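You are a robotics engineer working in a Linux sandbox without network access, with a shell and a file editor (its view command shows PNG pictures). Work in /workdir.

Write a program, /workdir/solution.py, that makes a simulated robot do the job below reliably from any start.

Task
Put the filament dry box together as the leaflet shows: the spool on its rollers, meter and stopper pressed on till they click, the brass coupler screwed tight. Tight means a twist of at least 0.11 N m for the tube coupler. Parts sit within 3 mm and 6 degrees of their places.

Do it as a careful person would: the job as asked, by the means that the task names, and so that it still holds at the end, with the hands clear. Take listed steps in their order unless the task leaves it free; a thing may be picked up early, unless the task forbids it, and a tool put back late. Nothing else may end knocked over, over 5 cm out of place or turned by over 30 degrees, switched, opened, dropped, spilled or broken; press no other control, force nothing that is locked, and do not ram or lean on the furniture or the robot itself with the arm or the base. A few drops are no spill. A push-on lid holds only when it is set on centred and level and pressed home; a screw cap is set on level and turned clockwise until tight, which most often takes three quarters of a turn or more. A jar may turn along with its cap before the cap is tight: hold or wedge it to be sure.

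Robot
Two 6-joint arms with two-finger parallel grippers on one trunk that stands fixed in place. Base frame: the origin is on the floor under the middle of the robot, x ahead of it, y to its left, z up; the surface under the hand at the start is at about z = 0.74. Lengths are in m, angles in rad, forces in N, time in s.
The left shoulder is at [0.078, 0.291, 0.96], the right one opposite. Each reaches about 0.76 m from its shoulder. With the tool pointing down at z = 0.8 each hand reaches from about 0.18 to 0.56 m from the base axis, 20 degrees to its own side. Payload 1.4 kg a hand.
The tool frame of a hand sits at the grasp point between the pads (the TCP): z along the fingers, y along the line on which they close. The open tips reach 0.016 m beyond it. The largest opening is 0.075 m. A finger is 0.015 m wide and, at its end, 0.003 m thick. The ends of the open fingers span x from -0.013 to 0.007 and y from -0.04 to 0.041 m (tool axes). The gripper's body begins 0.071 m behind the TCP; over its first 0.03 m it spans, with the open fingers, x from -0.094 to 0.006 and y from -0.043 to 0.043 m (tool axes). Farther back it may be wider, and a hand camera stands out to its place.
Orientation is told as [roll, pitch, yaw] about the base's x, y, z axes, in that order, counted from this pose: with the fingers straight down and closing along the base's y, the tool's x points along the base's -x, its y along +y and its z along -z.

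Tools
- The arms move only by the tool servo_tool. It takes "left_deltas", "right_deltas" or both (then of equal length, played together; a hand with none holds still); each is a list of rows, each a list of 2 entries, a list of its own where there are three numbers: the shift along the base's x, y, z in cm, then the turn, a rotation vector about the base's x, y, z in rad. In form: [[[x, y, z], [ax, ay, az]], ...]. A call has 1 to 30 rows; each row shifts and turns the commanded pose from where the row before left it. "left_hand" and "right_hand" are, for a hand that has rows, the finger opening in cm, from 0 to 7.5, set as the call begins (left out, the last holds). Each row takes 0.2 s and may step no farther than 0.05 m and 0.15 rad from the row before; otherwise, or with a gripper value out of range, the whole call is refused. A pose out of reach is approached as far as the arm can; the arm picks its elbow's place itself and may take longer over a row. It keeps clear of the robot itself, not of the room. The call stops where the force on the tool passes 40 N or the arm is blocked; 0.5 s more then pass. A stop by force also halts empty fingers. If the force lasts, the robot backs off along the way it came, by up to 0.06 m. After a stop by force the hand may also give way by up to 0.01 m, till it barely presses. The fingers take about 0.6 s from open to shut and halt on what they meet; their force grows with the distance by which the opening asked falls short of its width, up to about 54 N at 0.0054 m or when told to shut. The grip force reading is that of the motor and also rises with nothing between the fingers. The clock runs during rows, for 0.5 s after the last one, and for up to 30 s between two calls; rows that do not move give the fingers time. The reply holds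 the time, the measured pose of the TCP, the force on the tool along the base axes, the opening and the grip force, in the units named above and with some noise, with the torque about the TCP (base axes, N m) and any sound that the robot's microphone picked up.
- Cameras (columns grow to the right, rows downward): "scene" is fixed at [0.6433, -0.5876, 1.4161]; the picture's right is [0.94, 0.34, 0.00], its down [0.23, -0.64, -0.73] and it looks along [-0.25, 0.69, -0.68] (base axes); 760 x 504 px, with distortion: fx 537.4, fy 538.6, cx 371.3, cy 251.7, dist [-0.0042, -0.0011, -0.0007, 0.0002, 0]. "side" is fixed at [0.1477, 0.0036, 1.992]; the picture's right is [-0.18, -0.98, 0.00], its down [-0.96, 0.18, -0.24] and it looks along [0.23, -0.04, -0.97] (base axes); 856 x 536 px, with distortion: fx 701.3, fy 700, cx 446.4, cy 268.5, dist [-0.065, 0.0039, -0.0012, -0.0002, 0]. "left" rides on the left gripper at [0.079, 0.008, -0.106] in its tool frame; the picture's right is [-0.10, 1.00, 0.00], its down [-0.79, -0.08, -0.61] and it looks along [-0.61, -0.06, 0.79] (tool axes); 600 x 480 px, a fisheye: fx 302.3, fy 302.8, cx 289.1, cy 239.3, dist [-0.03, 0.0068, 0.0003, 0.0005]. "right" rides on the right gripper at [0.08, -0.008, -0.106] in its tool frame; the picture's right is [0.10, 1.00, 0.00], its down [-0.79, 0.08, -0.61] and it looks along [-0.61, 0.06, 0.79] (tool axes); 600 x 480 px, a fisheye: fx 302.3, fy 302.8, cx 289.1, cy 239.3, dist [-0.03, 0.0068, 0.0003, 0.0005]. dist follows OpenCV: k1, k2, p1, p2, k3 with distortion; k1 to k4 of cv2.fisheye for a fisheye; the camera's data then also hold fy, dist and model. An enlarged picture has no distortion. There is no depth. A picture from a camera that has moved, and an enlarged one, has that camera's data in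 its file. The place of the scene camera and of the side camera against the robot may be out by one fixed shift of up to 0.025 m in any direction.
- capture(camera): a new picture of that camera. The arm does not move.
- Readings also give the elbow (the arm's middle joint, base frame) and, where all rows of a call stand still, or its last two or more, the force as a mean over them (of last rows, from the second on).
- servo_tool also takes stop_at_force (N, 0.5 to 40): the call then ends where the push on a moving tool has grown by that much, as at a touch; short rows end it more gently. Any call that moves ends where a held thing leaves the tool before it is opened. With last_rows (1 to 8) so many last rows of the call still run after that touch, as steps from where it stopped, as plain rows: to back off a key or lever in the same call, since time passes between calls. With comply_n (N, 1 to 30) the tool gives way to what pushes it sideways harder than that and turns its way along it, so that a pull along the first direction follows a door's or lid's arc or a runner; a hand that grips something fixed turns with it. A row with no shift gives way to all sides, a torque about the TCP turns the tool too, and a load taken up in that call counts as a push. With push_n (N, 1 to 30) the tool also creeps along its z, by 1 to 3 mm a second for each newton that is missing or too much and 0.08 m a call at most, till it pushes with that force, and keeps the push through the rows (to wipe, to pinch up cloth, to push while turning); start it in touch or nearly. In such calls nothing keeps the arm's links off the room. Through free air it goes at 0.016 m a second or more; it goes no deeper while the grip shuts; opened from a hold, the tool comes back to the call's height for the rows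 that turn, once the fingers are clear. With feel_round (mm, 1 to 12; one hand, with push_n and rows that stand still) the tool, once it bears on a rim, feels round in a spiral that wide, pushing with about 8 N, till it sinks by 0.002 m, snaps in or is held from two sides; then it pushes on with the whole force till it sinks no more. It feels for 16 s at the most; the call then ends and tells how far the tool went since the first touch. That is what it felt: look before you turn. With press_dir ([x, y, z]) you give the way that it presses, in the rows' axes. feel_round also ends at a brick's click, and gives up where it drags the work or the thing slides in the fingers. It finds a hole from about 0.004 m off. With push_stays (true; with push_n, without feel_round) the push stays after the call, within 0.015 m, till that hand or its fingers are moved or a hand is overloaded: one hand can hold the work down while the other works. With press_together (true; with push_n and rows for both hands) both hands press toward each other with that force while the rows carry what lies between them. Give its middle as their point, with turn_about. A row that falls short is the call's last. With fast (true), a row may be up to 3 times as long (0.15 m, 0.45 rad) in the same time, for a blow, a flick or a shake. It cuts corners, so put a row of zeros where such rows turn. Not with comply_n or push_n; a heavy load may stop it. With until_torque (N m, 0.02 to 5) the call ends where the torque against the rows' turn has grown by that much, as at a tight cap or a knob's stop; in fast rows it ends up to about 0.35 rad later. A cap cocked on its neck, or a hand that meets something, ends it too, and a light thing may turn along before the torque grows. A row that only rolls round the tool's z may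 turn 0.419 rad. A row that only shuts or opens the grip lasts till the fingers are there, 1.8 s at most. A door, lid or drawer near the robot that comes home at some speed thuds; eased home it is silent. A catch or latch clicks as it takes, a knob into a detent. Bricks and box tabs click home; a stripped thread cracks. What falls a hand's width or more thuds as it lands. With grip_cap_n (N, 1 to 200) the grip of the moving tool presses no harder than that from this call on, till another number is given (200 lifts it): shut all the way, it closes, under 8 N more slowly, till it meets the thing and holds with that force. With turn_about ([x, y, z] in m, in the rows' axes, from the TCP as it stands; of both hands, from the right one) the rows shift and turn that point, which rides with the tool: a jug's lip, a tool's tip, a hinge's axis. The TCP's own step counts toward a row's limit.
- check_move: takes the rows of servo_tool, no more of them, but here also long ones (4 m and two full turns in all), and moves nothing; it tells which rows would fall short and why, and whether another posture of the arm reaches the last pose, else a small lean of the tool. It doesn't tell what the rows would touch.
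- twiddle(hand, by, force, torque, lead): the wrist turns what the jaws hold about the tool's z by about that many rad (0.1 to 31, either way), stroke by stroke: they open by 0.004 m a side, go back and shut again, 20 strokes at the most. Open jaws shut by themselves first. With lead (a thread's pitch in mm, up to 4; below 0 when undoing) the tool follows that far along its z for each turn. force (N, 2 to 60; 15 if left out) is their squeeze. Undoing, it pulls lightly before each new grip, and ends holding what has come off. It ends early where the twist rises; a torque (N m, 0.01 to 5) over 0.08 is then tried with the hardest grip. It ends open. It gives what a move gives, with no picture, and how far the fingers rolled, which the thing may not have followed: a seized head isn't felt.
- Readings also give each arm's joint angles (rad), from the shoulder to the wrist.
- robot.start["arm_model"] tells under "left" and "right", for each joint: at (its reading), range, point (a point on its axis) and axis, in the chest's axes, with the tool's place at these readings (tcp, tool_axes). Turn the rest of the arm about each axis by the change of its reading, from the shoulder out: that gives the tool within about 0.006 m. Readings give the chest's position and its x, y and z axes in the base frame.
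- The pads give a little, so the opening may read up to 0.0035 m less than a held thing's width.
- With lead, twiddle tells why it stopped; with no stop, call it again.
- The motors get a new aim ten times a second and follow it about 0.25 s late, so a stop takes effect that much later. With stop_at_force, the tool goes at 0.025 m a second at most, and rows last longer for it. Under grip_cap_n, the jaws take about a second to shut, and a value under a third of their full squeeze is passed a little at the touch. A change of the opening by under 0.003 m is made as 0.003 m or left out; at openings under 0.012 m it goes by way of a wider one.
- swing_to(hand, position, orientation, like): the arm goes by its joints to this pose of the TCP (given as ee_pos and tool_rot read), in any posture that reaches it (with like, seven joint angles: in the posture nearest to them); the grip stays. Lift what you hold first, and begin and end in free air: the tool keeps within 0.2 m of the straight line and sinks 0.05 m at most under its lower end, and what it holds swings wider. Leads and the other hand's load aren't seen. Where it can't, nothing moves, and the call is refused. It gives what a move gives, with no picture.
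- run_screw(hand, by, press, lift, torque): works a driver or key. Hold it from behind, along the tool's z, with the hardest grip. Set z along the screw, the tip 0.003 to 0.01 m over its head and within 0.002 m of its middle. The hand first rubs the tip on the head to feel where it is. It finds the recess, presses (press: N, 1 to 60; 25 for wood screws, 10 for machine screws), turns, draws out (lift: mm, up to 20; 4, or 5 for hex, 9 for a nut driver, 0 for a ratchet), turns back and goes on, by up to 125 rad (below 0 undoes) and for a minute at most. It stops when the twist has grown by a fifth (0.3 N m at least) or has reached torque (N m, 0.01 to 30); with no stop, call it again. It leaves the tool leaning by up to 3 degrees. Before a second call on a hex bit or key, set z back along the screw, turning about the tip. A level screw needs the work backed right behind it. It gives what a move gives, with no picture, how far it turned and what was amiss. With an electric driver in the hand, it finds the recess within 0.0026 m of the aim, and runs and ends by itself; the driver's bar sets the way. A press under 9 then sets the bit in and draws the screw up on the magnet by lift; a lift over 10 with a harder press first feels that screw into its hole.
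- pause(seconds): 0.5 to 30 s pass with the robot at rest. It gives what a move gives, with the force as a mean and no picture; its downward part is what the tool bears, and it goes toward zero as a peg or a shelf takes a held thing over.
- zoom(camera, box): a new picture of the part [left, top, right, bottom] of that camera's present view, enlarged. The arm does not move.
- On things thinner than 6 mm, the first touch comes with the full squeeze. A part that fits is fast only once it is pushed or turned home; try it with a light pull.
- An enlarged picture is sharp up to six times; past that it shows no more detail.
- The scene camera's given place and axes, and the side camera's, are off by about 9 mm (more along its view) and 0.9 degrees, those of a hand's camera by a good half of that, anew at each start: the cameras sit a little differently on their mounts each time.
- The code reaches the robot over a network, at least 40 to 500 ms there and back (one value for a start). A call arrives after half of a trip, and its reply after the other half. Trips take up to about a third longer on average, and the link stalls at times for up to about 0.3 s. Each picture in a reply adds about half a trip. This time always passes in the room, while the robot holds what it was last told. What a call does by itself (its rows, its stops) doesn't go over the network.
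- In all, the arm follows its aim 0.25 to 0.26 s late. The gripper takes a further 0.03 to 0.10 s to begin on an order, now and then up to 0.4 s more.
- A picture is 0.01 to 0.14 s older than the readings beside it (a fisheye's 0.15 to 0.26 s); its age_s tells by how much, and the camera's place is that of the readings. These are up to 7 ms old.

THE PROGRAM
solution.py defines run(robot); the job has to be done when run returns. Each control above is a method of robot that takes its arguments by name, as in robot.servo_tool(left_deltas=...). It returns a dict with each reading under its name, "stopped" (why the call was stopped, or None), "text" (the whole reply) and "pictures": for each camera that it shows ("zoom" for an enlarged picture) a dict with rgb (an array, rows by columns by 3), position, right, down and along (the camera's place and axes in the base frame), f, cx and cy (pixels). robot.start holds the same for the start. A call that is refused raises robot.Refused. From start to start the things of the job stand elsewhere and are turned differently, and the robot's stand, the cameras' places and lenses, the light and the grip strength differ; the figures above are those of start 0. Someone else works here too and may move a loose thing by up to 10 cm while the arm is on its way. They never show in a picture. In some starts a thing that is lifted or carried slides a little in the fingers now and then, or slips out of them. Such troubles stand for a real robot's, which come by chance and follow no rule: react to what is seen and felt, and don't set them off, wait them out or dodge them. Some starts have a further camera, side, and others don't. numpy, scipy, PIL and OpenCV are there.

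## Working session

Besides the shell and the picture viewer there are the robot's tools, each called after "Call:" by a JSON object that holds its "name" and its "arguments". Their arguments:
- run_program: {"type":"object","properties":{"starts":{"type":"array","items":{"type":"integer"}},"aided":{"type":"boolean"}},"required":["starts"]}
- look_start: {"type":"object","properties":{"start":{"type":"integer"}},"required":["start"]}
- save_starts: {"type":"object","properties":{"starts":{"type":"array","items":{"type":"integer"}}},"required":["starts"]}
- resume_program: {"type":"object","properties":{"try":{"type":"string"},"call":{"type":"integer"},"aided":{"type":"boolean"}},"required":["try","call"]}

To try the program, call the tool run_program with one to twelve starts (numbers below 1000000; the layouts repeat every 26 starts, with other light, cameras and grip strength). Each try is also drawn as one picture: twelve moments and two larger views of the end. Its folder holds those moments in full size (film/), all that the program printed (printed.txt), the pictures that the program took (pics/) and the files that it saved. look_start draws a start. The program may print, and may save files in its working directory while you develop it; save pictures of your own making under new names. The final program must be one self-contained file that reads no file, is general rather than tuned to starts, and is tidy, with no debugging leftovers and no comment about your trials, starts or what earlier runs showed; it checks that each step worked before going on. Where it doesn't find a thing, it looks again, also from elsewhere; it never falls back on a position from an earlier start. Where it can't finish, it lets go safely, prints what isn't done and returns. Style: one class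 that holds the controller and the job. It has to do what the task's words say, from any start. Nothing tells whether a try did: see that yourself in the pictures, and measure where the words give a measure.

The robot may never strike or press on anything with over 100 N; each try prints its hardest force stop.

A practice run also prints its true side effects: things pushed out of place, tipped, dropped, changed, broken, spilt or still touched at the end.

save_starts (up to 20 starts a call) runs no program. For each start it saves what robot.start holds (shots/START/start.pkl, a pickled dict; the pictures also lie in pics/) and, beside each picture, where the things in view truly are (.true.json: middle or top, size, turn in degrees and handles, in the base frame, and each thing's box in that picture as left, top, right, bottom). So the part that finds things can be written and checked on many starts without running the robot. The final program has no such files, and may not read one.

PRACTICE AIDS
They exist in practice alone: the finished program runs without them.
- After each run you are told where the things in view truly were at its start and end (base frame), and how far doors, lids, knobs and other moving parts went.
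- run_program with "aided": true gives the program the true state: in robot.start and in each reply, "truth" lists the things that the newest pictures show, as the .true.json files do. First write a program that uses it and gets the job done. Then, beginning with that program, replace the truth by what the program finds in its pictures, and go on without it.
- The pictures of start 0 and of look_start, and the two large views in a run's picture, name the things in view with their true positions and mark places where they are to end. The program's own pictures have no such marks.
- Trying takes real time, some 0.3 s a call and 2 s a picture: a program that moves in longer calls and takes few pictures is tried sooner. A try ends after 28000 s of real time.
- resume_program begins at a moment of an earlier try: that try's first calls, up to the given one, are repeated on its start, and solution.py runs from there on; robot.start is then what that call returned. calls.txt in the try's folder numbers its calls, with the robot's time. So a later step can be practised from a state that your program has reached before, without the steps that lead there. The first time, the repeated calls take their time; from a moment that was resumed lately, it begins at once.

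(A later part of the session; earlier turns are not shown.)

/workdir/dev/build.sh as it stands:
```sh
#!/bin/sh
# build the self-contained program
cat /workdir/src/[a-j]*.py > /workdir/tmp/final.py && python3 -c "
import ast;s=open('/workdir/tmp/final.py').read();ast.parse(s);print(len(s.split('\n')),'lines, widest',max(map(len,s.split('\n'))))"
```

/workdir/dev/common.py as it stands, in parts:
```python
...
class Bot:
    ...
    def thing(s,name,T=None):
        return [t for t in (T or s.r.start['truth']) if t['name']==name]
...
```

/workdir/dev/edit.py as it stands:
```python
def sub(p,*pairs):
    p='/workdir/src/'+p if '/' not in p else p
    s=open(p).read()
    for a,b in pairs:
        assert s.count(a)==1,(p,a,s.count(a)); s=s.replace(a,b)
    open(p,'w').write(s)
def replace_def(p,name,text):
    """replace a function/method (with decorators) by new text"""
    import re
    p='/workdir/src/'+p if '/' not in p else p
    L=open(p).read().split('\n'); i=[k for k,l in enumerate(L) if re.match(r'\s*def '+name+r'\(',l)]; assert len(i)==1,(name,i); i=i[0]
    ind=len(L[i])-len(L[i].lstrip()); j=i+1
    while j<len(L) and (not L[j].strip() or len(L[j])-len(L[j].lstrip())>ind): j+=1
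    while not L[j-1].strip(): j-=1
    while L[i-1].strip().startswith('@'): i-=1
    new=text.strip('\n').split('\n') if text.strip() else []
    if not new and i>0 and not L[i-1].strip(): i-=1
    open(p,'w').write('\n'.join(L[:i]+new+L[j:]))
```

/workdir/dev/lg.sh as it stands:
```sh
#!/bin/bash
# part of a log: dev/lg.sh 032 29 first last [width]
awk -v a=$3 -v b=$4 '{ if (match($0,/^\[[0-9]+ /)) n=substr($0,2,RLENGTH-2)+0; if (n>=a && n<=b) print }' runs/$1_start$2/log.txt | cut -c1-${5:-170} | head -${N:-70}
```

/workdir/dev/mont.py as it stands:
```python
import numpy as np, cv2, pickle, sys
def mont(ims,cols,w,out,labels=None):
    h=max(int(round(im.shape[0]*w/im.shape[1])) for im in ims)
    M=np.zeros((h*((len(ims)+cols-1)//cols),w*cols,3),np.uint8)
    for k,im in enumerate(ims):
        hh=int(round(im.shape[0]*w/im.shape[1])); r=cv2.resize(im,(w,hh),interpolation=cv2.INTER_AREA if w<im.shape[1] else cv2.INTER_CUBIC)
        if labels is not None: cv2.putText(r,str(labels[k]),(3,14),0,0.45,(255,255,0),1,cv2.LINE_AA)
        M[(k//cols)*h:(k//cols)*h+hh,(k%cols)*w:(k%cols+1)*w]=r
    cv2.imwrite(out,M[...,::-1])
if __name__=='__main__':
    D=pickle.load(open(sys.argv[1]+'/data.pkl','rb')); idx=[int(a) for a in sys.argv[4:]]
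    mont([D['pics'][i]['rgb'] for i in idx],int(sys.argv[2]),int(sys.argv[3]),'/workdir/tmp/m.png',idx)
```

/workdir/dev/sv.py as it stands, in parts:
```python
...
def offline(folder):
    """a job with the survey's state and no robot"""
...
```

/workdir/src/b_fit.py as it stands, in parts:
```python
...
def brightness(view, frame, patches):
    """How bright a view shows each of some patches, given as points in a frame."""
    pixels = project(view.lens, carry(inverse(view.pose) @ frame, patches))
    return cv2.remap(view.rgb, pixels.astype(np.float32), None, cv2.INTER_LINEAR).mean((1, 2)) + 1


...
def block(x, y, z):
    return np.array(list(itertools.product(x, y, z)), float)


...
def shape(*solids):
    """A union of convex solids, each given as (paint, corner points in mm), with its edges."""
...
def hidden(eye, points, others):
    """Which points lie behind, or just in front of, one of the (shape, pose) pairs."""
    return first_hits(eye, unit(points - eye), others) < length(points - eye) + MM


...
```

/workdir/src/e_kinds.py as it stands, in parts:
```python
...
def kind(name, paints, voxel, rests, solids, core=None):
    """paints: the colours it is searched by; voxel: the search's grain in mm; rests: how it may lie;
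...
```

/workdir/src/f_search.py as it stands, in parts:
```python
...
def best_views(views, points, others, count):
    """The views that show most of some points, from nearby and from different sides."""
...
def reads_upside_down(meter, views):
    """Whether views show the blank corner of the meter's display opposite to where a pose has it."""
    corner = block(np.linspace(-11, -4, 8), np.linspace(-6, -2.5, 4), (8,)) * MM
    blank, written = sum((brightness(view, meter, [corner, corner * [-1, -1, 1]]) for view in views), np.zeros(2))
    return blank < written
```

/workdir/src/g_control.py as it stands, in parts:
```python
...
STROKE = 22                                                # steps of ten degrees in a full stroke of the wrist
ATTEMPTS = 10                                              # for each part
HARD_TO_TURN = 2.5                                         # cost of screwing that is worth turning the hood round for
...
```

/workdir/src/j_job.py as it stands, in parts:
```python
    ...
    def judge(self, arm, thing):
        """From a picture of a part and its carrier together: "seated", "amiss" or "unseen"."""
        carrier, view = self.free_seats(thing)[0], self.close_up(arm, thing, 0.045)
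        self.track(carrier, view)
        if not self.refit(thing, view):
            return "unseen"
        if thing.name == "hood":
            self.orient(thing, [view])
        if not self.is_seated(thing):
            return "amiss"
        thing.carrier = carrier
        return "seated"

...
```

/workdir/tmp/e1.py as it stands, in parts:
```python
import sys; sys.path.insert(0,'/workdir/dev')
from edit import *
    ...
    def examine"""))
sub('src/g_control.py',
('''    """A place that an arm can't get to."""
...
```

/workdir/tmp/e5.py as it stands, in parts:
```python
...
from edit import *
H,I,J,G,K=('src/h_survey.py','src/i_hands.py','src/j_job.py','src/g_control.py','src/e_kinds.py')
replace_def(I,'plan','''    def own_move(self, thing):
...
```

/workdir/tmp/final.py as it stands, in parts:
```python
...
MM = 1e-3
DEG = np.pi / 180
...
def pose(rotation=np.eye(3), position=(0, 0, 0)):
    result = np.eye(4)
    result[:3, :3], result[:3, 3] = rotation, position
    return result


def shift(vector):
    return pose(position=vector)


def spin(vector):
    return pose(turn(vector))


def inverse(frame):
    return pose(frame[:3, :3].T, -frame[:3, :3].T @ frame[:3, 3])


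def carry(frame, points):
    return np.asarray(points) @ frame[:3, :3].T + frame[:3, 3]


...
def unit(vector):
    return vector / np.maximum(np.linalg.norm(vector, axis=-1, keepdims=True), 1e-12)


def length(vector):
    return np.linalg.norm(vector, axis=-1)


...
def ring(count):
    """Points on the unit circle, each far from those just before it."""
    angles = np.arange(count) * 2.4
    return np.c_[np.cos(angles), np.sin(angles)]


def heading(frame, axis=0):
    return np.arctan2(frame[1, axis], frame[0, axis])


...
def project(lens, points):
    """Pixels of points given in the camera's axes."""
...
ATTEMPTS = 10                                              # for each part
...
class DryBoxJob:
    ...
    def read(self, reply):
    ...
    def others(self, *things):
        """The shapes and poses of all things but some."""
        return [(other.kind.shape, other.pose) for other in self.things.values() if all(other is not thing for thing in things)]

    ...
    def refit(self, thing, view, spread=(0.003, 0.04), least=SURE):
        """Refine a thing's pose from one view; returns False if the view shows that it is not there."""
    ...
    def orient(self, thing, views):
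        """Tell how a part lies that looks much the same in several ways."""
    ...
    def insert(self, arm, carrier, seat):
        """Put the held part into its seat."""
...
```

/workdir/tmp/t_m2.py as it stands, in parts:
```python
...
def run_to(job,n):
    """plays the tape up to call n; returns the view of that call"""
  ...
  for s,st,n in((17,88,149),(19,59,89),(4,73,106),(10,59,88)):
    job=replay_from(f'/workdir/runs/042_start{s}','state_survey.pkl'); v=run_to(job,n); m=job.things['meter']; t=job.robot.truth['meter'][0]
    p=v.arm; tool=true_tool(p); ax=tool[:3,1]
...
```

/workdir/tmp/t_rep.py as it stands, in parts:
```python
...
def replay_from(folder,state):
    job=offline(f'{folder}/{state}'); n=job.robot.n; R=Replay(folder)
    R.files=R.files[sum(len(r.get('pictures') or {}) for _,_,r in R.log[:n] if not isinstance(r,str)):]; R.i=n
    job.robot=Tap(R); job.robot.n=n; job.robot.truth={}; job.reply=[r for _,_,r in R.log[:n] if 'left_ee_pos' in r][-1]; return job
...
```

```bash
cd /workdir; bash dev/lg.sh 044 14 85 96 150; ls runs/044_start14/o_00{8,9}*meter* ; python - <<'E'
import sys,glob; sys.path.insert(0,'dev')
import cv2,numpy as np
from mont import mont
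fs=sorted(glob.glob('runs/044_start14/o_00[89]*meter*'))[:4]
mont([cv2.imread(f)[...,::-1] for f in fs],4,330,'tmp/m.png')
E
```

```text
[85 223s]   refit base sup 0.31 seen 0.28 moved [ 0.6 -0.2  1.5 -0.9 -0.4  2.8]
[85 223s]   refit hood sup 0.68 seen 0.37 moved [ 0.9  0.2  0.6 -2.5  2.4 -0.1]
[85 223s]   judge hood seated [1.7 0.6] 0.8deg False 0.00 [([0.1, 1.0, 91.5], 180.0, 0)]
[85 223s] PLACED hood [([0.1, 1.0, 91.5], 180.0, 0)]
[85 223s] TAKE meter left cost 2.53 width 41 tilt 10 to board
[87 232s]   refit meter sup 0.87 seen 0.42 moved [ -1.5   1.3   2.9  18.3 -92.9 -29.6]
[87 232s]   ORIENT meter by 180 now 164 [16]
Trying again: the meter lies otherwise than it seemed.
[87 232s] TAKE meter left cost 6.54 width 41 tilt 24 to board
[89 243s]   refit meter sup 0.48 seen 0.56 moved [ -0.6  -0.7  -5.2   7.8 124.6   7.7]
[89 243s]   ORIENT meter by 176 now 3 [16]
Trying again: the meter lies otherwise than it seemed.
[89 243s] TAKE meter left cost 2.59 width 41 tilt 17 to board
[91 249s]   refit meter sup 0.64 seen 0.92 moved [   1.8    0.2    2.5   27.6 -163.3  -20.7]
[92 252s]   settle [ 1.  -1.1 -0. ] -> [ 1.  -1.1 -0.   0.8 -3.1 -4.3] 0 steps
[94 253s]   refit meter sup 0.00 seen 0.00 moved [0. 0. 0. 0. 0. 0.]
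[94 253s]   settle [-0.9 -0.2 -0.3] -> [-0.9 -0.2 -0.3 -2.9 -1.   5.3] 0 steps
runs/044_start14/o_0087_meter.jpg
runs/044_start14/o_0089_meter.jpg
runs/044_start14/o_0091_meter.jpg
runs/044_start14/o_0094_meter.jpg
```

View /workdir/tmp/m.png

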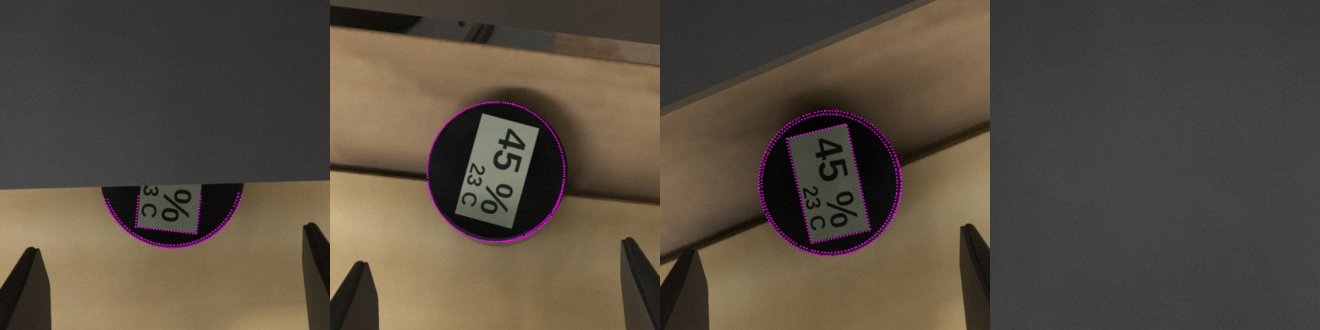

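```bash
cd /workdir; sed -n 1,38p src/f_search.py; sed -n '/^def best_views/,$p' src/f_search.py
```

```text
# ---------------------------------------------------------------- searching by colour

WOOD_COLOURED = ("lit granule", "lit card")
LARGE = 0.35        # things of this size lie flat on the table
HOLE_SHADE = 0.8    # the middle of the stopper's open end is darker than this share of its rim
CONTRAST = 1.55     # the meter's display is brighter than its rim by more than this factor
GLIMPSE = 0.1       # a view with less of a thing's edges can't tell that it is gone
LIKELY = 0.55       # least score of a thing that is searched for
SURE, CLEAR, PLAIN = 0.22, 0.45, 0.6        # shares of edges found: the least that counts, good, very good


def spots_in(area, spacing):
    return block(*(np.arange(low, high, spacing) for low, high in area.T), (BOARD + 0.014,))


def open_sight(view):
    """Which pixels of a view are covered neither by the hand nor by the rim of the lens."""
    if view.open is None:
        height, width = view.rgb.shape[:2]
        grid = np.stack(np.meshgrid(np.arange(3, width, 6), np.arange(3, height, 6)), -1)
        rays = sight_lines(view.lens, grid.reshape(-1, 2))
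        free = (rays[:, 2] > np.cos(58 * DEG)) & ~hidden(view.pose[:3, 3], carry(view.pose, rays), view.blockers)
        free = cv2.erode(free.reshape(grid.shape[:2]).astype(np.uint8), np.ones((3, 3)))
        view.open = cv2.resize(free, (width, height), interpolation=cv2.INTER_NEAREST)
    return view.open


def depth_map(view, others):
    """Distance from the camera to the (shape, pose) pairs, for each pixel of a view."""
    height, width = view.rgb.shape[:2]
    grid = np.stack(np.meshgrid(np.arange(2, width, 4), np.arange(2, height, 4)), -1)
    depths = first_hits(view.pose[:3, 3], sight_lines(view.lens, grid.reshape(-1, 2)) @ view.pose[:3, :3].T, others)
    depths = np.minimum(depths, 9).reshape(grid.shape[:2]).astype(np.float32)
    return cv2.resize(cv2.erode(depths, np.ones((2, 2))), (width, height), interpolation=cv2.INTER_NEAREST)


def best_views(views, points, others, count):
    """The views that show most of some points, from nearby and from different sides."""
    usable = []
    for view in views:
        eye, shown = view.pose[:3, 3], points[in_picture(view, points, 8)]
        share = np.sum(~hidden(eye, shown, [*view.blockers, *others])) / len(points)
        if share > 0.2:
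            usable.append(Record(view=view, direction=unit(eye - points.mean(0)), merit=share / length(eye - points.mean(0))))
    chosen = []
    while usable and len(chosen) < count:
        best = usable.pop(int(np.argmax([each.merit for each in usable])))
        chosen.append(best.view)
        for each in usable:
            each.merit *= min(1, 0.5 + length(each.direction - best.direction))
    return chosen


def is_likely(candidate):
    return candidate.score > LIKELY or candidate.support > 1.2 * SURE


def candidates(kind, views, area, levels, things):
    """Poses of a kind of thing whose colours and edges the views show where no known thing is, the best first.

    The edges are checked where the colours fit best, and at the other places till they fit somewhere.
    """
    others = [(thing.kind.shape, thing.pose) for thing in things]
    solids = [solid for thing in things for solid in placed(thing.kind.solids, thing.pose)]
    guesses = search(kind, views, area, levels, others)
    if guesses:
        cores = carry_each(np.array([guess.pose for guess in guesses]), kind.core)
        guesses = list(itertools.compress(guesses, clearance(cores, np.zeros(cores.shape[1]), solids) > -0.008))
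    grain, found = kind.voxel / MM, []
    spread = np.array([2 * kind.voxel] * 3 + [0.12] * 3)
    if kind.size > LARGE:
        spread[2:5] = 0.001, 0.002, 0.002
    for rank, guess in enumerate(distinct(guesses, 4 * kind.voxel, 28 * DEG)):
        if (rank >= 16 or guess.score < 0.55 * guesses[0].score) and any(map(is_likely, found)):
            break
        chosen = best_views(views, carry(guess.pose, kind.core), others, 4)
        result = fit(kind.shape, guess.pose, chosen, spread, (2.5 * grain, 1.6 * grain, grain, 3, 2.5), 160, others=others)
        result.score = result.support + 0.5 * guess.score
        if all(length(result.pose[:3, 3] - thing.pose[:3, 3]) > 0.012 for thing in things if thing.kind is kind):
            found.append(result)
        for view in chosen:
            view.blurs.clear()
    return sorted(found, key=lambda result: -result.score)


def is_gone(thing, views, others):
    """Whether views show a thing's place, but not the thing."""
    chosen = best_views(views, carry(thing.pose, thing.kind.core), others, 4)
    found = fit(thing.kind.shape, thing.pose, chosen, np.repeat([0.003, 0.05], 3), (5, 3, 2.5), 160, others=others)
    return found.seen > 5 * GLIMPSE and found.support < 0.7 * SURE


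def is_upside_down(thing, views):
    """Whether views show the stopper's hole or the meter's blank back at the end that its pose has as its top."""
    circle, evidence = np.c_[ring(24), np.zeros(24)] * MM, 0
    for view in views:
        eye = carry(inverse(thing.pose), view.pose[:3, 3])
        end = thing.pose @ shift(Z * np.sign(eye[2]) * thing.kind.shape.high[2])
        if thing.name == "stopper":
            middle, rim = brightness(view, end, [2.5 * circle, 6.7 * circle])
            like_top = middle / rim - HOLE_SHADE
        else:
            middle, rim = (np.median(brightness(view, end, radius * circle[:, None] + circle)) for radius in (7.5, 17.5))
            like_top = np.log(middle / rim / CONTRAST)
        evidence -= like_top * np.sign(eye[2]) * max(abs(unit(eye)[2]) - 0.3, 0) / length(eye) ** 2
    return evidence > 0


def reads_upside_down(meter, views):
    """Whether views show the blank corner of the meter's display opposite to where a pose has it."""
    corner = block(np.linspace(-11, -4, 8), np.linspace(-6, -2.5, 4), (8,)) * MM
    blank, written = sum((brightness(view, meter, [corner, corner * [-1, -1, 1]]) for view in views), np.zeros(2))
    return blank < written
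```

```bash
cd /workdir; sed -n '/^def hidden/,/^def fit/p' src/b_fit.py | head -120; grep -n "^def " src/b_fit.py
```

```text
def hidden(eye, points, others):
    """Which points lie behind, or just in front of, one of the (shape, pose) pairs."""
    return first_hits(eye, unit(points - eye), others) < length(points - eye) + MM


def in_picture(view, points, border=3):
    local = carry(inverse(view.pose), points)
    pixels = project(view.lens, local)
    height, width = view.rgb.shape[:2]
    inside = (local[:, 2] > 0.02) & (pixels > border).all(1) & (pixels < [width - border, height - border]).all(1)
    if view.lens.get("model") == "fisheye":
        inside &= unit(local)[:, 2] > np.cos(60 * DEG)
    return inside


def visible_edges(model, frame, view, grain, count, others=()):
    """Points along the edges of a shape that a view should show, with the paints on their two sides."""
    eye = carry(inverse(frame), view.pose[:3, 3])
    start, end = model.corners[model.ends[:, 0]], model.corners[model.ends[:, 1]]
    facing = ((eye - start)[:, None] * model.sides).sum(2) > 0
    chosen = np.flatnonzero((facing[:, 0] != facing[:, 1]) | (facing[:, 0] & model.sharp))
    spans = length(np.cross(end - start, unit(start - eye)))[chosen]
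    marks = (np.arange(count) + 0.5) / count * spans.sum()
    slot = np.searchsorted(np.cumsum(spans), marks)
    edge, share = chosen[slot], (1 - (np.cumsum(spans)[slot] - marks) / spans[slot])[:, None]
    points = start[edge] * (1 - share) + end[edge] * share
    along = unit(end - start)[edge]
    across = unit(np.cross(along, points - eye))
    rays = unit(np.concatenate([points - grain * across, points + grain * across, points]) - eye)
    depth, paint, normal = (a.reshape(3, count, *a.shape[1:]) for a in cast(model, eye, rays))
    keep = (depth[2] > length(points - eye) - 0.4 * MM) & in_picture(view, carry(frame, points))
    keep &= (paint[0] != paint[1]) | ((paint[0] >= 0) & ((normal[0] * normal[1]).sum(1) < np.cos(30 * DEG)))
    for side in (-1, 1):
        rest = np.flatnonzero(keep)
        beside = carry(frame, points[rest] + side * (grain + MM) * across[rest])
        keep[rest] = ~hidden(view.pose[:3, 3], beside, [*view.blockers, *others])
    rise = (normal[1] - normal[0]) @ frame[2, :3]
    return Record(points=points[keep], along=along[keep], across=across[keep], paint=paint[:2, keep], rise=rise[keep],
                  edge=edge[keep], share=share[keep])


def match_edges(edges, frame, view, reach):
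    """For each edge point, the offset across the edge (pixels) of the best matching edge in the picture."""
    to_lens = inverse(view.pose) @ frame
    pixels = project(view.lens, carry(to_lens, edges.points))
    along = unit(project(view.lens, carry(to_lens, edges.points + 1e-4 * edges.along)) - pixels)
    sideways = (project(view.lens, carry(to_lens, edges.points + 1e-4 * edges.across)) - pixels) / 1e-4
    normal = unit(sideways - along * (sideways * along).sum(1, keepdims=True))
    scale = np.median((sideways * normal).sum(1))
    step = max(0.8, reach * scale / 10)
    taps = np.arange(-13, 14) * step
    grid = (pixels[:, None, None] + taps[None, :, None, None] * normal[:, None, None]
            + np.array([-1.5, 0, 1.5])[None, None, :, None] * step * along[:, None, None])
    grid = grid.reshape(len(pixels), -1, 2).astype(np.float32)
    strip = cv2.remap(blurred(view, 0.8 * step), grid, None, cv2.INTER_LINEAR, borderMode=cv2.BORDER_REPLICATE)
    strip = strip.reshape(len(pixels), len(taps), 3, 3).mean(2)
    tones = np.log(strip + 4) - view.tone
    slope = strip[:, 2:] - strip[:, :-2]
    steep = length(slope)
    contrast = steep[:, 2:-2] / (length(strip[:, 3:-3]) + 30)
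    score = contrast ** 2 / (contrast ** 2 + 0.05 ** 2)
    score *= (steep[:, 2:-2] >= steep[:, 1:-3]) & (steep[:, 2:-2] > steep[:, 3:-1])
    flanks = (tones[:, 1:-5], tones[:, 5:-1])
    for side in (0, 1):
        own, other = edges.paint[side][:, None], edges.paint[1 - side][:, None]
        score *= np.where(own >= 0, 0.1 + 0.9 * likeness(flanks[side], own), 1 - 0.7 * likeness(flanks[side], other))
    matt_crease = ((edges.paint[0] == edges.paint[1]) & (edges.paint[0] != PAINT_NAMES.index("brass")))[:, None]
    score *= np.where(matt_crease & (edges.rise[:, None] * np.sign(slope[:, 2:-2, 1]) < -0.25), 0.15, 1)
    best = (score * np.exp(-0.5 * (taps[3:-3] / max(reach * scale * 0.7, 2)) ** 2)).argmax(1)
    rows = np.arange(len(best))
    before, peak, after = (steep[rows, best + k] for k in (1, 2, 3))
    offset = taps[best + 3] + step * np.clip(0.5 * (before - after) / np.minimum(before - 2 * peak + after, -1e-6), -1, 1)
    return Record(pixels=pixels + offset[:, None] * normal, normal=normal, score=score[rows, best], scale=scale)


def edge_gaps(edges, matches, frame, view):
    """Distances (m, at the shape) between projected edge points and their matches."""
    pixels = project(view.lens, carry(inverse(view.pose) @ frame, edges.points))
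    return ((matches.pixels - pixels) * matches.normal).sum(1) / matches.scale


def distinct_length(matches, hits, grain=1.5 * MM):
    """The length of the edges in a picture that were hit, each stretch of them counted once."""
    order = np.argsort(-hits)
    _, first = np.unique(np.round(matches.pixels[order] / matches.scale / grain), axis=0, return_index=True)
    return hits[order[first]].sum() * grain


def fit(model, start, views, spread, reaches=(8, 4, 2, 1, 1), count=500, prior=None, others=()):
34:def wood_tone(rgb):
47:def likeness(tones, paint):
55:def blurred(view, sigma):
62:def brightness(view, frame, patches):
70:def block(x, y, z):
74:def lathe(profile, centre=(0, 0), sides=36):
80:def slab(half_x, half_y, corner, heights):
87:def shape(*solids):
108:def cast(model, origin, directions):
124:def first_hits(eye, rays, others):
135:def hidden(eye, points, others):
140:def in_picture(view, points, border=3):
150:def visible_edges(model, frame, view, grain, count, others=()):
176:def match_edges(edges, frame, view, reach):
210:def edge_gaps(edges, matches, frame, view):
216:def distinct_length(matches, hits, grain=1.5 * MM):
223:def fit(model, start, views, spread, reaches=(8, 4, 2, 1, 1), count=500, prior=None, others=()):
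```

```bash
cd /workdir; sed -n 1,40p src/a_geometry.py; sed -n 55,68p src/b_fit.py; sed -n '/"hood"/,/"spool"/p' src/c_models.py | head -20
```

```text
"""Assemble the filament dry box as its leaflet shows, with two arms and their hand cameras."""
import contextlib
import functools
import itertools
from types import SimpleNamespace as Record

import cv2
import numpy as np
from scipy.spatial import ConvexHull
from scipy.spatial.transform import Rotation

MM = 1e-3
DEG = np.pi / 180
X, Y, Z = np.eye(3)
TABLE, BOARD = 0.74, 0.746      # heights of the table and of the board that the kit lies on


# ---------------------------------------------------------------- poses

def turn(vector):
    """Rotation matrix of a rotation vector."""
    return cv2.Rodrigues(np.asarray(vector, float))[0]


def turn_of(matrix):
    """Rotation vector of a rotation matrix or pose, or of a stack of them."""
    return Rotation.from_matrix(matrix[..., :3, :3]).as_rotvec()


def pose(rotation=np.eye(3), position=(0, 0, 0)):
    result = np.eye(4)
    result[:3, :3], result[:3, 3] = rotation, position
    return result


def shift(vector):
    return pose(position=vector)


def spin(vector):
def blurred(view, sigma):
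    sigma = 0.7 * 1.5 ** max(0, round(np.log(sigma / 0.7) / np.log(1.5)))
    if sigma not in view.blurs:
        view.blurs[sigma] = cv2.GaussianBlur(view.rgb.astype(np.float32), (0, 0), sigma)
    return view.blurs[sigma]


def brightness(view, frame, patches):
    """How bright a view shows each of some patches, given as points in a frame."""
    pixels = project(view.lens, carry(inverse(view.pose) @ frame, patches))
    return cv2.remap(view.rgb, pixels.astype(np.float32), None, cv2.INTER_LINEAR).mean((1, 2)) + 1


# ---------------------------------------------------------------- shapes
    "hood": hood_shape("teal"),
    "fallen hood": hood_shape("green"),
    "roller": shape(("white", lathe([(8, -25), (8, 25)], sides=24)),
                    *both_ends(("white", lathe([(8, 24), (10.5, 26.5), (10.5, 29.6)], sides=24)),
                               ("any", lathe([(2.3, 27), (2.3, 36.5)], sides=16)))),
    "spool": shape(*SPOOL),
```

```bash
cd /workdir; cat > tmp/e2.py <<'E'
import sys; sys.path.insert(0,'/workdir/dev')
from edit import *
sub('src/b_fit.py',('''def brightness(view, frame, patches):
    """How bright a view shows each of some patches, given as points in a frame."""
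    pixels = project(view.lens, carry(inverse(view.pose) @ frame, patches))
    return cv2.remap(view.rgb, pixels.astype(np.float32), None, cv2.INTER_LINEAR).mean((1, 2)) + 1


''',''))
replace_def('src/f_search.py','is_upside_down','''def contrast(view, patches, average):
    """How many times as bright a view shows the first of two patches of points as the second; nan if the robot hides one."""
    pixels = project(view.lens, carry(inverse(view.pose), patches))
    shades = cv2.remap(view.rgb, pixels.astype(np.float32), None, cv2.INTER_LINEAR).mean(2) + 1
    shown = [~hidden(view.pose[:3, 3], patch, view.blockers) for patch in patches]
    first, second = (average(shade[free]) if free.mean() > 0.4 else np.nan for shade, free in zip(shades, shown))
    return first / second


def is_upside_down(thing, views):
    """Whether views show the stopper's hole or the meter's blank back at the end that its pose has as its top."""
    radii, least = TOP_FACES[thing.name]
    circles, evidence = np.multiply.outer(radii, np.c_[ring(48), np.zeros(48)]) * MM, []
    for view in views:
        eye = carry(inverse(thing.pose), view.pose[:3, 3])
        end = thing.pose @ shift(Z * np.sign(eye[2]) * thing.kind.shape.high[2])
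        like_top = np.log(contrast(view, carry(end, circles), np.median) / least)
        evidence.append(like_top * np.sign(eye[2]) * max(abs(unit(eye)[2]) - 0.3, 0) / length(eye) ** 2)
    return np.nansum(evidence) < 0
''')
replace_def('src/f_search.py','reads_upside_down','''def reads_upside_down(meter, views):
    """Whether views show the blank corner of the meter's display opposite to where a pose has it."""
    corner = block(np.linspace(-11, -4, 8), np.linspace(-6, -2.5, 4), (8,)) * MM
    return np.nansum([np.log(contrast(view, carry(meter, [corner, corner * [-1, -1, 1]]), np.mean)) for view in views]) < 0
''')
sub('src/f_search.py',('''HOLE_SHADE = 0.8    # the middle of the stopper's open end is darker than this share of its rim
CONTRAST = 1.55     # the meter's display is brighter than its rim by more than this factor
''',''),('''the least that counts, good, very good
''','''the least that counts, good, very good
# Radii (mm) of two circles on a part's end, and how many times as bright as the outer the inner is at least on its top.
TOP_FACES = {"stopper": ((2.5, 6.7), 0.8), "meter": ((7.5, 17.5), 1.55)}
'''))
sub('src/j_job.py',('''        if thing.name == "hood":
            self.orient(thing, [view])''','''        if thing.name in ("hood", "meter"):
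            self.orient(thing, [view])'''))
sub('src/g_control.py',("ATTEMPTS = 10 ","ATTEMPTS = 14 "))
E
python tmp/e2.py; grep -n "brightness" src/*.py; cd tmp; cat > t_face.py <<'E'
from t_m2 import *
import re,glob,io,contextlib
def ratio(thing,view):
    eye=carry(inverse(thing.pose),view.pose[:3,3]); end=thing.pose@shift(Z*np.sign(eye[2])*thing.kind.shape.high[2])
    radii,least=TOP_FACES[thing.name]; circles=np.multiply.outer(radii,np.c_[ring(48),np.zeros(48)])*MM
    return round(float(contrast(view,carry(end,circles),np.median)),2),round(float(unit(eye)[2]),2)
if sys.argv[1]=='survey':
  for s in range(25):
    job=offline(s); row=[]
    for name in('meter','stopper'):
        m=job.things[name]; V=best_views(job.views,carry(m.pose,m.kind.core),job.others(m),5); p=m.pose
        with contextlib.redirect_stdout(io.StringIO()): job.orient(m,job.views)
        t=job.robot.truth[name][0]
        row+=[name,t['tilt'],round(np.arccos(m.pose[2,2])/DEG),round((heading(m.pose)/DEG-t['yaw']+180)%360-180) if name=='meter' else [ratio(m,v) for v in V[:3]],min(ratio(m,v)[0] for v in V)]
    print(s,*row)
else:
  name=sys.argv[2]
  for f in sorted(glob.glob('/workdir/runs/04[34]_start*')):
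    job=replay_from(f,'state_survey.pkl'); m=job.things[name]; out=[]
    for n in sorted({int(os.path.basename(x)[2:6]) for x in glob.glob(f+f'/o_*_{name}.jpg')}):
        if n<=job.robot.n or job.robot.r.log[n-1][0]!='zoom': continue
        with contextlib.redirect_stdout(io.StringIO()):
            v=run_to(job,n); t=job.robot.truth[name][0]
            if 17<t['tilt']<165 or t['centre'][2]>0.78: continue
            c=v.pose[:3,3]+v.pose[:3,:3]@unit(np.array([(v.rgb.shape[1]/2-v.lens['cx'])/v.lens['f'],(v.rgb.shape[0]/2-v.lens['cy'])/v.lens['f'],1]))*length(t['centre']+Z*.006-v.pose[:3,3])
            job.shot=lambda *a:None
            m.pose=shift(c)@spin(Z*t['yaw']*DEG)@spin(X*np.pi*(t['tilt']>90))
            if not job.refit(m,v,(.004,.08)) or abs(ratio(m,v)[1])<.3: continue
        out.append((t['tilt']>90,ratio(m,v)[0]))
    print(f[-11:],'up',[r for d,r in out if not d],'down',[r for d,r in out if d])
E
(python t_face.py survey; python t_face.py close stopper) > face1.txt 2>&1 & python t_face.py close meter > face2.txt 2>&1; wait; cat face1.txt face2.txt
```

```text
src/b_fit.py:4:# Each paint as ranges of log(red / green), log(blue / green) and log(brightness / the wood's).
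src/b_fit.py:35:    """Log colour of the table's wood in a picture: the white balance and brightness reference."""
Traceback (most recent call last):
  File "/workdir/tmp/t_face.py", line 12, in <module>
    with contextlib.redirect_stdout(io.StringIO()): job.orient(m,job.views)
                                                    ~~~~~~~~~~^^^^^^^^^^^^^
  File "/workdir/dev/devjob.py", line 46, in orient
    p=thing.pose; super().orient(thing,views); a=length(between(p,thing.pose)[3:])/DEG
                  ~~~~~~~~~~~~~~^^^^^^^^^^^^^
  File "/workdir/tmp/loaded.py", line 1589, in orient
    best = max(map(attempt, rests), key=lambda found: found.explained)
  File "/workdir/dev/devjob.py", line 12, in fit_logged
    LAST[0]=_fit(*a,**k); return LAST[0]
            ~~~~^^^^^^^^
  File "/workdir/tmp/loaded.py", line 378, in fit
    found.append((edges, match_edges(edges, frame, view, reach), view, max(0.2 * reach, 0.5 * pixel)))
                         ~~~~~~~~~~~^^^^^^^^^^^^^^^^^^^^^^^^^^^
  File "/workdir/tmp/loaded.py", line 328, in match_edges
    strip = cv2.remap(blurred(view, 0.8 * step), grid, None, cv2.INTER_LINEAR, borderMode=cv2.BORDER_REPLICATE)
                      ~~~~~~~^^^^^^^^^^^^^^^^^^
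  File "/workdir/tmp/loaded.py", line 202, in blurred
    if sigma not in view.blurs:
                    ^^^^^^^^^^
AttributeError: 'types.SimpleNamespace' object has no attribute 'blurs'
043_start11 up [1.04, 1.01, 1.0] down []
043_start13 up [1.06, 0.72] down []
043_start16 up [] down []
043_start18 up [1.0, 1.02, 1.03, 1.02, 1.02, 0.97, 0.99] down []
043_start21 up [1.01, 1.02, 1.0, 0.99, 0.84, 1.03] down []
Traceback (most recent call last):
  File "/workdir/tmp/t_face.py", line 28, in <module>
    if not job.refit(m,v,(.004,.08)) or abs(ratio(m,v)[1])<.3: continue
           ~~~~~~~~~^^^^^^^^^^^^^^^^
  File "/workdir/dev/devjob.py", line 38, in refit
    p=thing.pose; r=super().refit(thing,view,*a,**k); f=LAST[0]
                    ~~~~~~~~~~~~~^^^^^^^^^^^^^^^^^^^
  File "/workdir/tmp/loaded.py", line 1486, in refit
    found = self.best_fit(thing, view, start, np.diag(likely), np.diag(possible), steps, 6, CLEAR)
  File "/workdir/dev/devjob.py", line 42, in best_fit
    LAST[0]=r=super().best_fit(*a); return r
              ~~~~~~~~~~~~~~~~^^^^
  File "/workdir/tmp/loaded.py", line 1467, in best_fit
    best = attempt(start, spread=likely @ likely.T, reaches=[each for each in (6, 4, 3, 2, 1, 0.7, 0.5) if each <= reach])
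  File "/workdir/dev/devjob.py", line 12, in fit_logged
    LAST[0]=_fit(*a,**k); return LAST[0]
            ~~~~^^^^^^^^
  File "/workdir/tmp/loaded.py", line 376, in fit
    edges = visible_edges(model, frame, view, max(1.3 * pixel, 0.12 * reach, 0.3 * MM), count, others)
  File "/workdir/tmp/loaded.py", line 298, in visible_edges
    edge, share = chosen[slot], (1 - (np.cumsum(spans)[slot] - marks) / spans[slot])[:, None]
                  ~~~~~~^^^^^^
IndexError: index 0 is out of bounds for axis 0 with size 0
043_start11 up [4.86, 2.9] down []
043_start13 up [6.08, 7.64, 2.04, 4.83, 4.58] down []
043_start16 up [] down []
043_start18 up [4.74, 1.0, 4.71, 5.51, 4.62, 4.6] down []
043_start21 up [6.4, 5.05] down []
043_start22 up [5.43, 3.52] down [0.93, 1.06, 1.43, 1.35]
043_start25 up [5.0, 5.65] down []
/043_start3 up [3.8, 2.11] down [1.07, 1.05, 1.11, 1.07, 1.05, 1.14]
/043_start5 up [3.27, 2.78, 3.39, 2.11] down []
/043_start9 up [4.23, 2.06, 3.59, 3.6, 2.5, 5.33, 7.12, 5.87] down [0.96, 1.04, 1.04, 1.0]
044_start14 up [nan, 7.63, 7.11, nan, 2.32, 5.58, 4.49, 2.83, 6.29, 5.75, 6.55] down []
044_start16 up [5.03, 3.9, 4.19, 4.96, 3.22, 2.2, 3.9, 4.45, 3.18, 5.36, 4.42] down [1.04, 1.16, 0.76]
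Traceback (most recent call last):
  File "/workdir/tmp/t_face.py", line 28, in <module>
    if not job.refit(m,v,(.004,.08)) or abs(ratio(m,v)[1])<.3: continue
           ~~~~~~~~~^^^^^^^^^^^^^^^^
  File "/workdir/dev/devjob.py", line 38, in refit
    p=thing.pose; r=super().refit(thing,view,*a,**k); f=LAST[0]
                    ~~~~~~~~~~~~~^^^^^^^^^^^^^^^^^^^
  File "/workdir/tmp/loaded.py", line 1486, in refit
    found = self.best_fit(thing, view, start, np.diag(likely), np.diag(possible), steps, 6, CLEAR)
  File "/workdir/dev/devjob.py", line 42, in best_fit
    LAST[0]=r=super().best_fit(*a); return r
              ~~~~~~~~~~~~~~~~^^^^
  File "/workdir/tmp/loaded.py", line 1467, in best_fit
    best = attempt(start, spread=likely @ likely.T, reaches=[each for each in (6, 4, 3, 2, 1, 0.7, 0.5) if each <= reach])
  File "/workdir/dev/devjob.py", line 12, in fit_logged
    LAST[0]=_fit(*a,**k); return LAST[0]
            ~~~~^^^^^^^^
  File "/workdir/tmp/loaded.py", line 376, in fit
    edges = visible_edges(model, frame, view, max(1.3 * pixel, 0.12 * reach, 0.3 * MM), count, others)
  File "/workdir/tmp/loaded.py", line 298, in visible_edges
    edge, share = chosen[slot], (1 - (np.cumsum(spans)[slot] - marks) / spans[slot])[:, None]
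                  ~~~~~~^^^^^^
IndexError: index 0 is out of bounds for axis 0 with size 0
```

```bash
cd /workdir/tmp; sed -i 's/    job=offline(s); row=\[\]/    job=offline(s); row=[]; job.views=[job.posed(v) for v in job.views]/' t_face.py; python - <<'E'
import re
s=open('t_face.py').read()
s=s.replace("            if not job.refit(m,v,(.004,.08))","            if not np.isfinite(v.pose).all(): print('NAN view',n,file=sys.stderr); break\n            if not job.refit(m,v,(.004,.08))")
open('t_face.py','w').write(s)
E
(python t_face.py survey) > face1.txt 2>&1 & python t_face.py close stopper > face2.txt 2>&1; wait; cat face1.txt; tail -32 face2.txt | cut -c1-200
```

```text
0 meter 11 9 -1 1.62 stopper 0 1 [(0.96, 0.73), (1.0, 0.76), (1.04, 0.74)] 0.95
1 meter 0 1 0 2.52 stopper 0 3 [(0.98, 0.9), (1.02, 0.94), (0.96, 0.62)] 0.84
2 meter 0 0 0 2.7 stopper 0 1 [(1.06, 0.95), (0.88, 0.67), (0.91, 0.51)] 0.88
3 meter 0 2 1 1.55 stopper 0 1 [(1.0, 0.91), (1.04, 0.81), (1.06, 0.99)] 1.0
4 meter 0 2 0 2.4 stopper 0 1 [(1.02, 0.96), (1.04, 0.7), (1.05, 0.9)] 1.02
5 meter 0 2 3 2.25 stopper 0 0 [(1.07, 0.95), (1.07, 0.9), (1.01, 0.99)] 0.91
6 meter 0 1 0 1.91 stopper 0 2 [(0.97, 0.89), (1.09, 0.96), (0.64, 0.75)] 0.64
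7 meter 0 4 2 2.32 stopper 0 2 [(0.98, 0.87), (0.98, 0.71), (1.02, 0.84)] 0.9
8 meter 11 8 1 2.92 stopper 90 85 [(0.88, -0.18), (0.98, -0.05), (0.91, 0.19)] 0.72
9 meter 0 1 -2 2.14 stopper 0 1 [(1.1, 0.93), (1.02, 0.89), (0.97, 0.82)] 0.97
10 meter 0 2 -1 2.42 stopper 90 86 [(0.93, 0.04), (0.85, 0.18), (0.84, -0.26)] 0.84
11 meter 13 10 2 1.69 stopper 0 3 [(1.06, 0.98), (1.09, 0.95), (1.02, 0.93)] 1.01
12 meter 15 12 -1 2.61 stopper 0 1 [(1.04, 0.83), (1.05, 0.79), (1.05, 0.85)] 0.9
13 meter 0 1 0 2.09 stopper 0 3 [(1.08, 0.9), (1.01, 0.84), (1.06, 0.92)] 0.97
14 meter 16 12 1 1.93 stopper 0 4 [(0.98, 0.91), (0.96, 0.85), (0.93, 0.71)] 0.91
15 meter 11 6 0 2.26 stopper 0 2 [(1.02, 0.91), (1.0, 0.81), (1.05, 0.92)] 1.0
16 meter 0 1 1 2.89 stopper 90 91 [(0.86, -0.39), (0.52, -0.61), (0.56, -0.44)] 0.52
17 meter 17 13 -1 2.96 stopper 0 2 [(1.02, 0.92), (1.07, 0.96), (1.02, 0.95)] 0.93
18 meter 0 2 0 2.62 stopper 0 3 [(1.04, 0.92), (1.04, 0.97), (1.01, 0.93)] 0.84
19 meter 15 13 -2 2.05 stopper 0 3 [(1.04, 0.94), (1.07, 0.97), (0.98, 0.6)] 0.86
20 meter 0 1 0 2.36 stopper 90 84 [(0.97, -0.15), (0.97, 0.23), (0.71, -0.35)] 0.71
21 meter 0 3 -1 2.57 stopper 0 2 [(1.09, 0.89), (1.07, 0.97), (1.13, 0.96)] 1.01
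22 meter 0 2 1 2.45 stopper 0 2 [(1.02, 0.91), (1.05, 0.96), (1.06, 0.9)] 1.01
23 meter 0 2 -2 3.03 stopper 90 96 [(0.92, 0.0), (0.82, 0.19), (0.82, 0.42)] 0.82
24 meter 0 1 0 2.5 stopper 0 1 [(1.08, 0.94), (1.09, 0.99), (0.99, 0.87)] 0.99
NAN view 278
NAN view 600
043_start11 up [1.04, 1.01, 1.0] down []
043_start13 up [1.06, 0.72] down []
043_start16 up [] down []
043_start18 up [1.0, 1.02, 1.03, 1.02, 1.02, 0.97, 0.99] down []
043_start21 up [1.01, 1.02, 1.0, 0.99, 0.84, 1.03] down []
043_start22 up [] down []
043_start25 up [] down []
/043_start3 up [1.0, 0.99, 1.0, 1.0] down [0.51]
/043_start5 up [1.02, 1.02, 0.95, 0.89, 1.0, 0.98] down []
/043_start9 up [1.0, 1.0, 1.03, 1.03] down [0.47, 0.55]
044_start14 up [1.0, 1.04, 1.0, 1.03, 1.02] down []
044_start16 up [1.01, 1.03] down []
044_start20 up [] down []
044_start22 up [] down []
044_start25 up [0.98, 1.0] down []
/044_start3 up [0.99, 1.04] down [0.19, 0.59, 0.49, 0.68]
/044_start7 up [1.01, 0.92, 1.01, 1.0, 1.01] down []
/044_start9 up [1.0, 1.02] down []
```

```bash
cd /workdir; sh dev/build.sh; rm -rf bak/src_045; cp -r src bak/src_045; cp tmp/final.py solution.py; cp tmp/final.py bak/final_045.py; python -c "import ast;ast.parse(open('solution.py').read())"
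```

```text
2320 lines, widest 140
```

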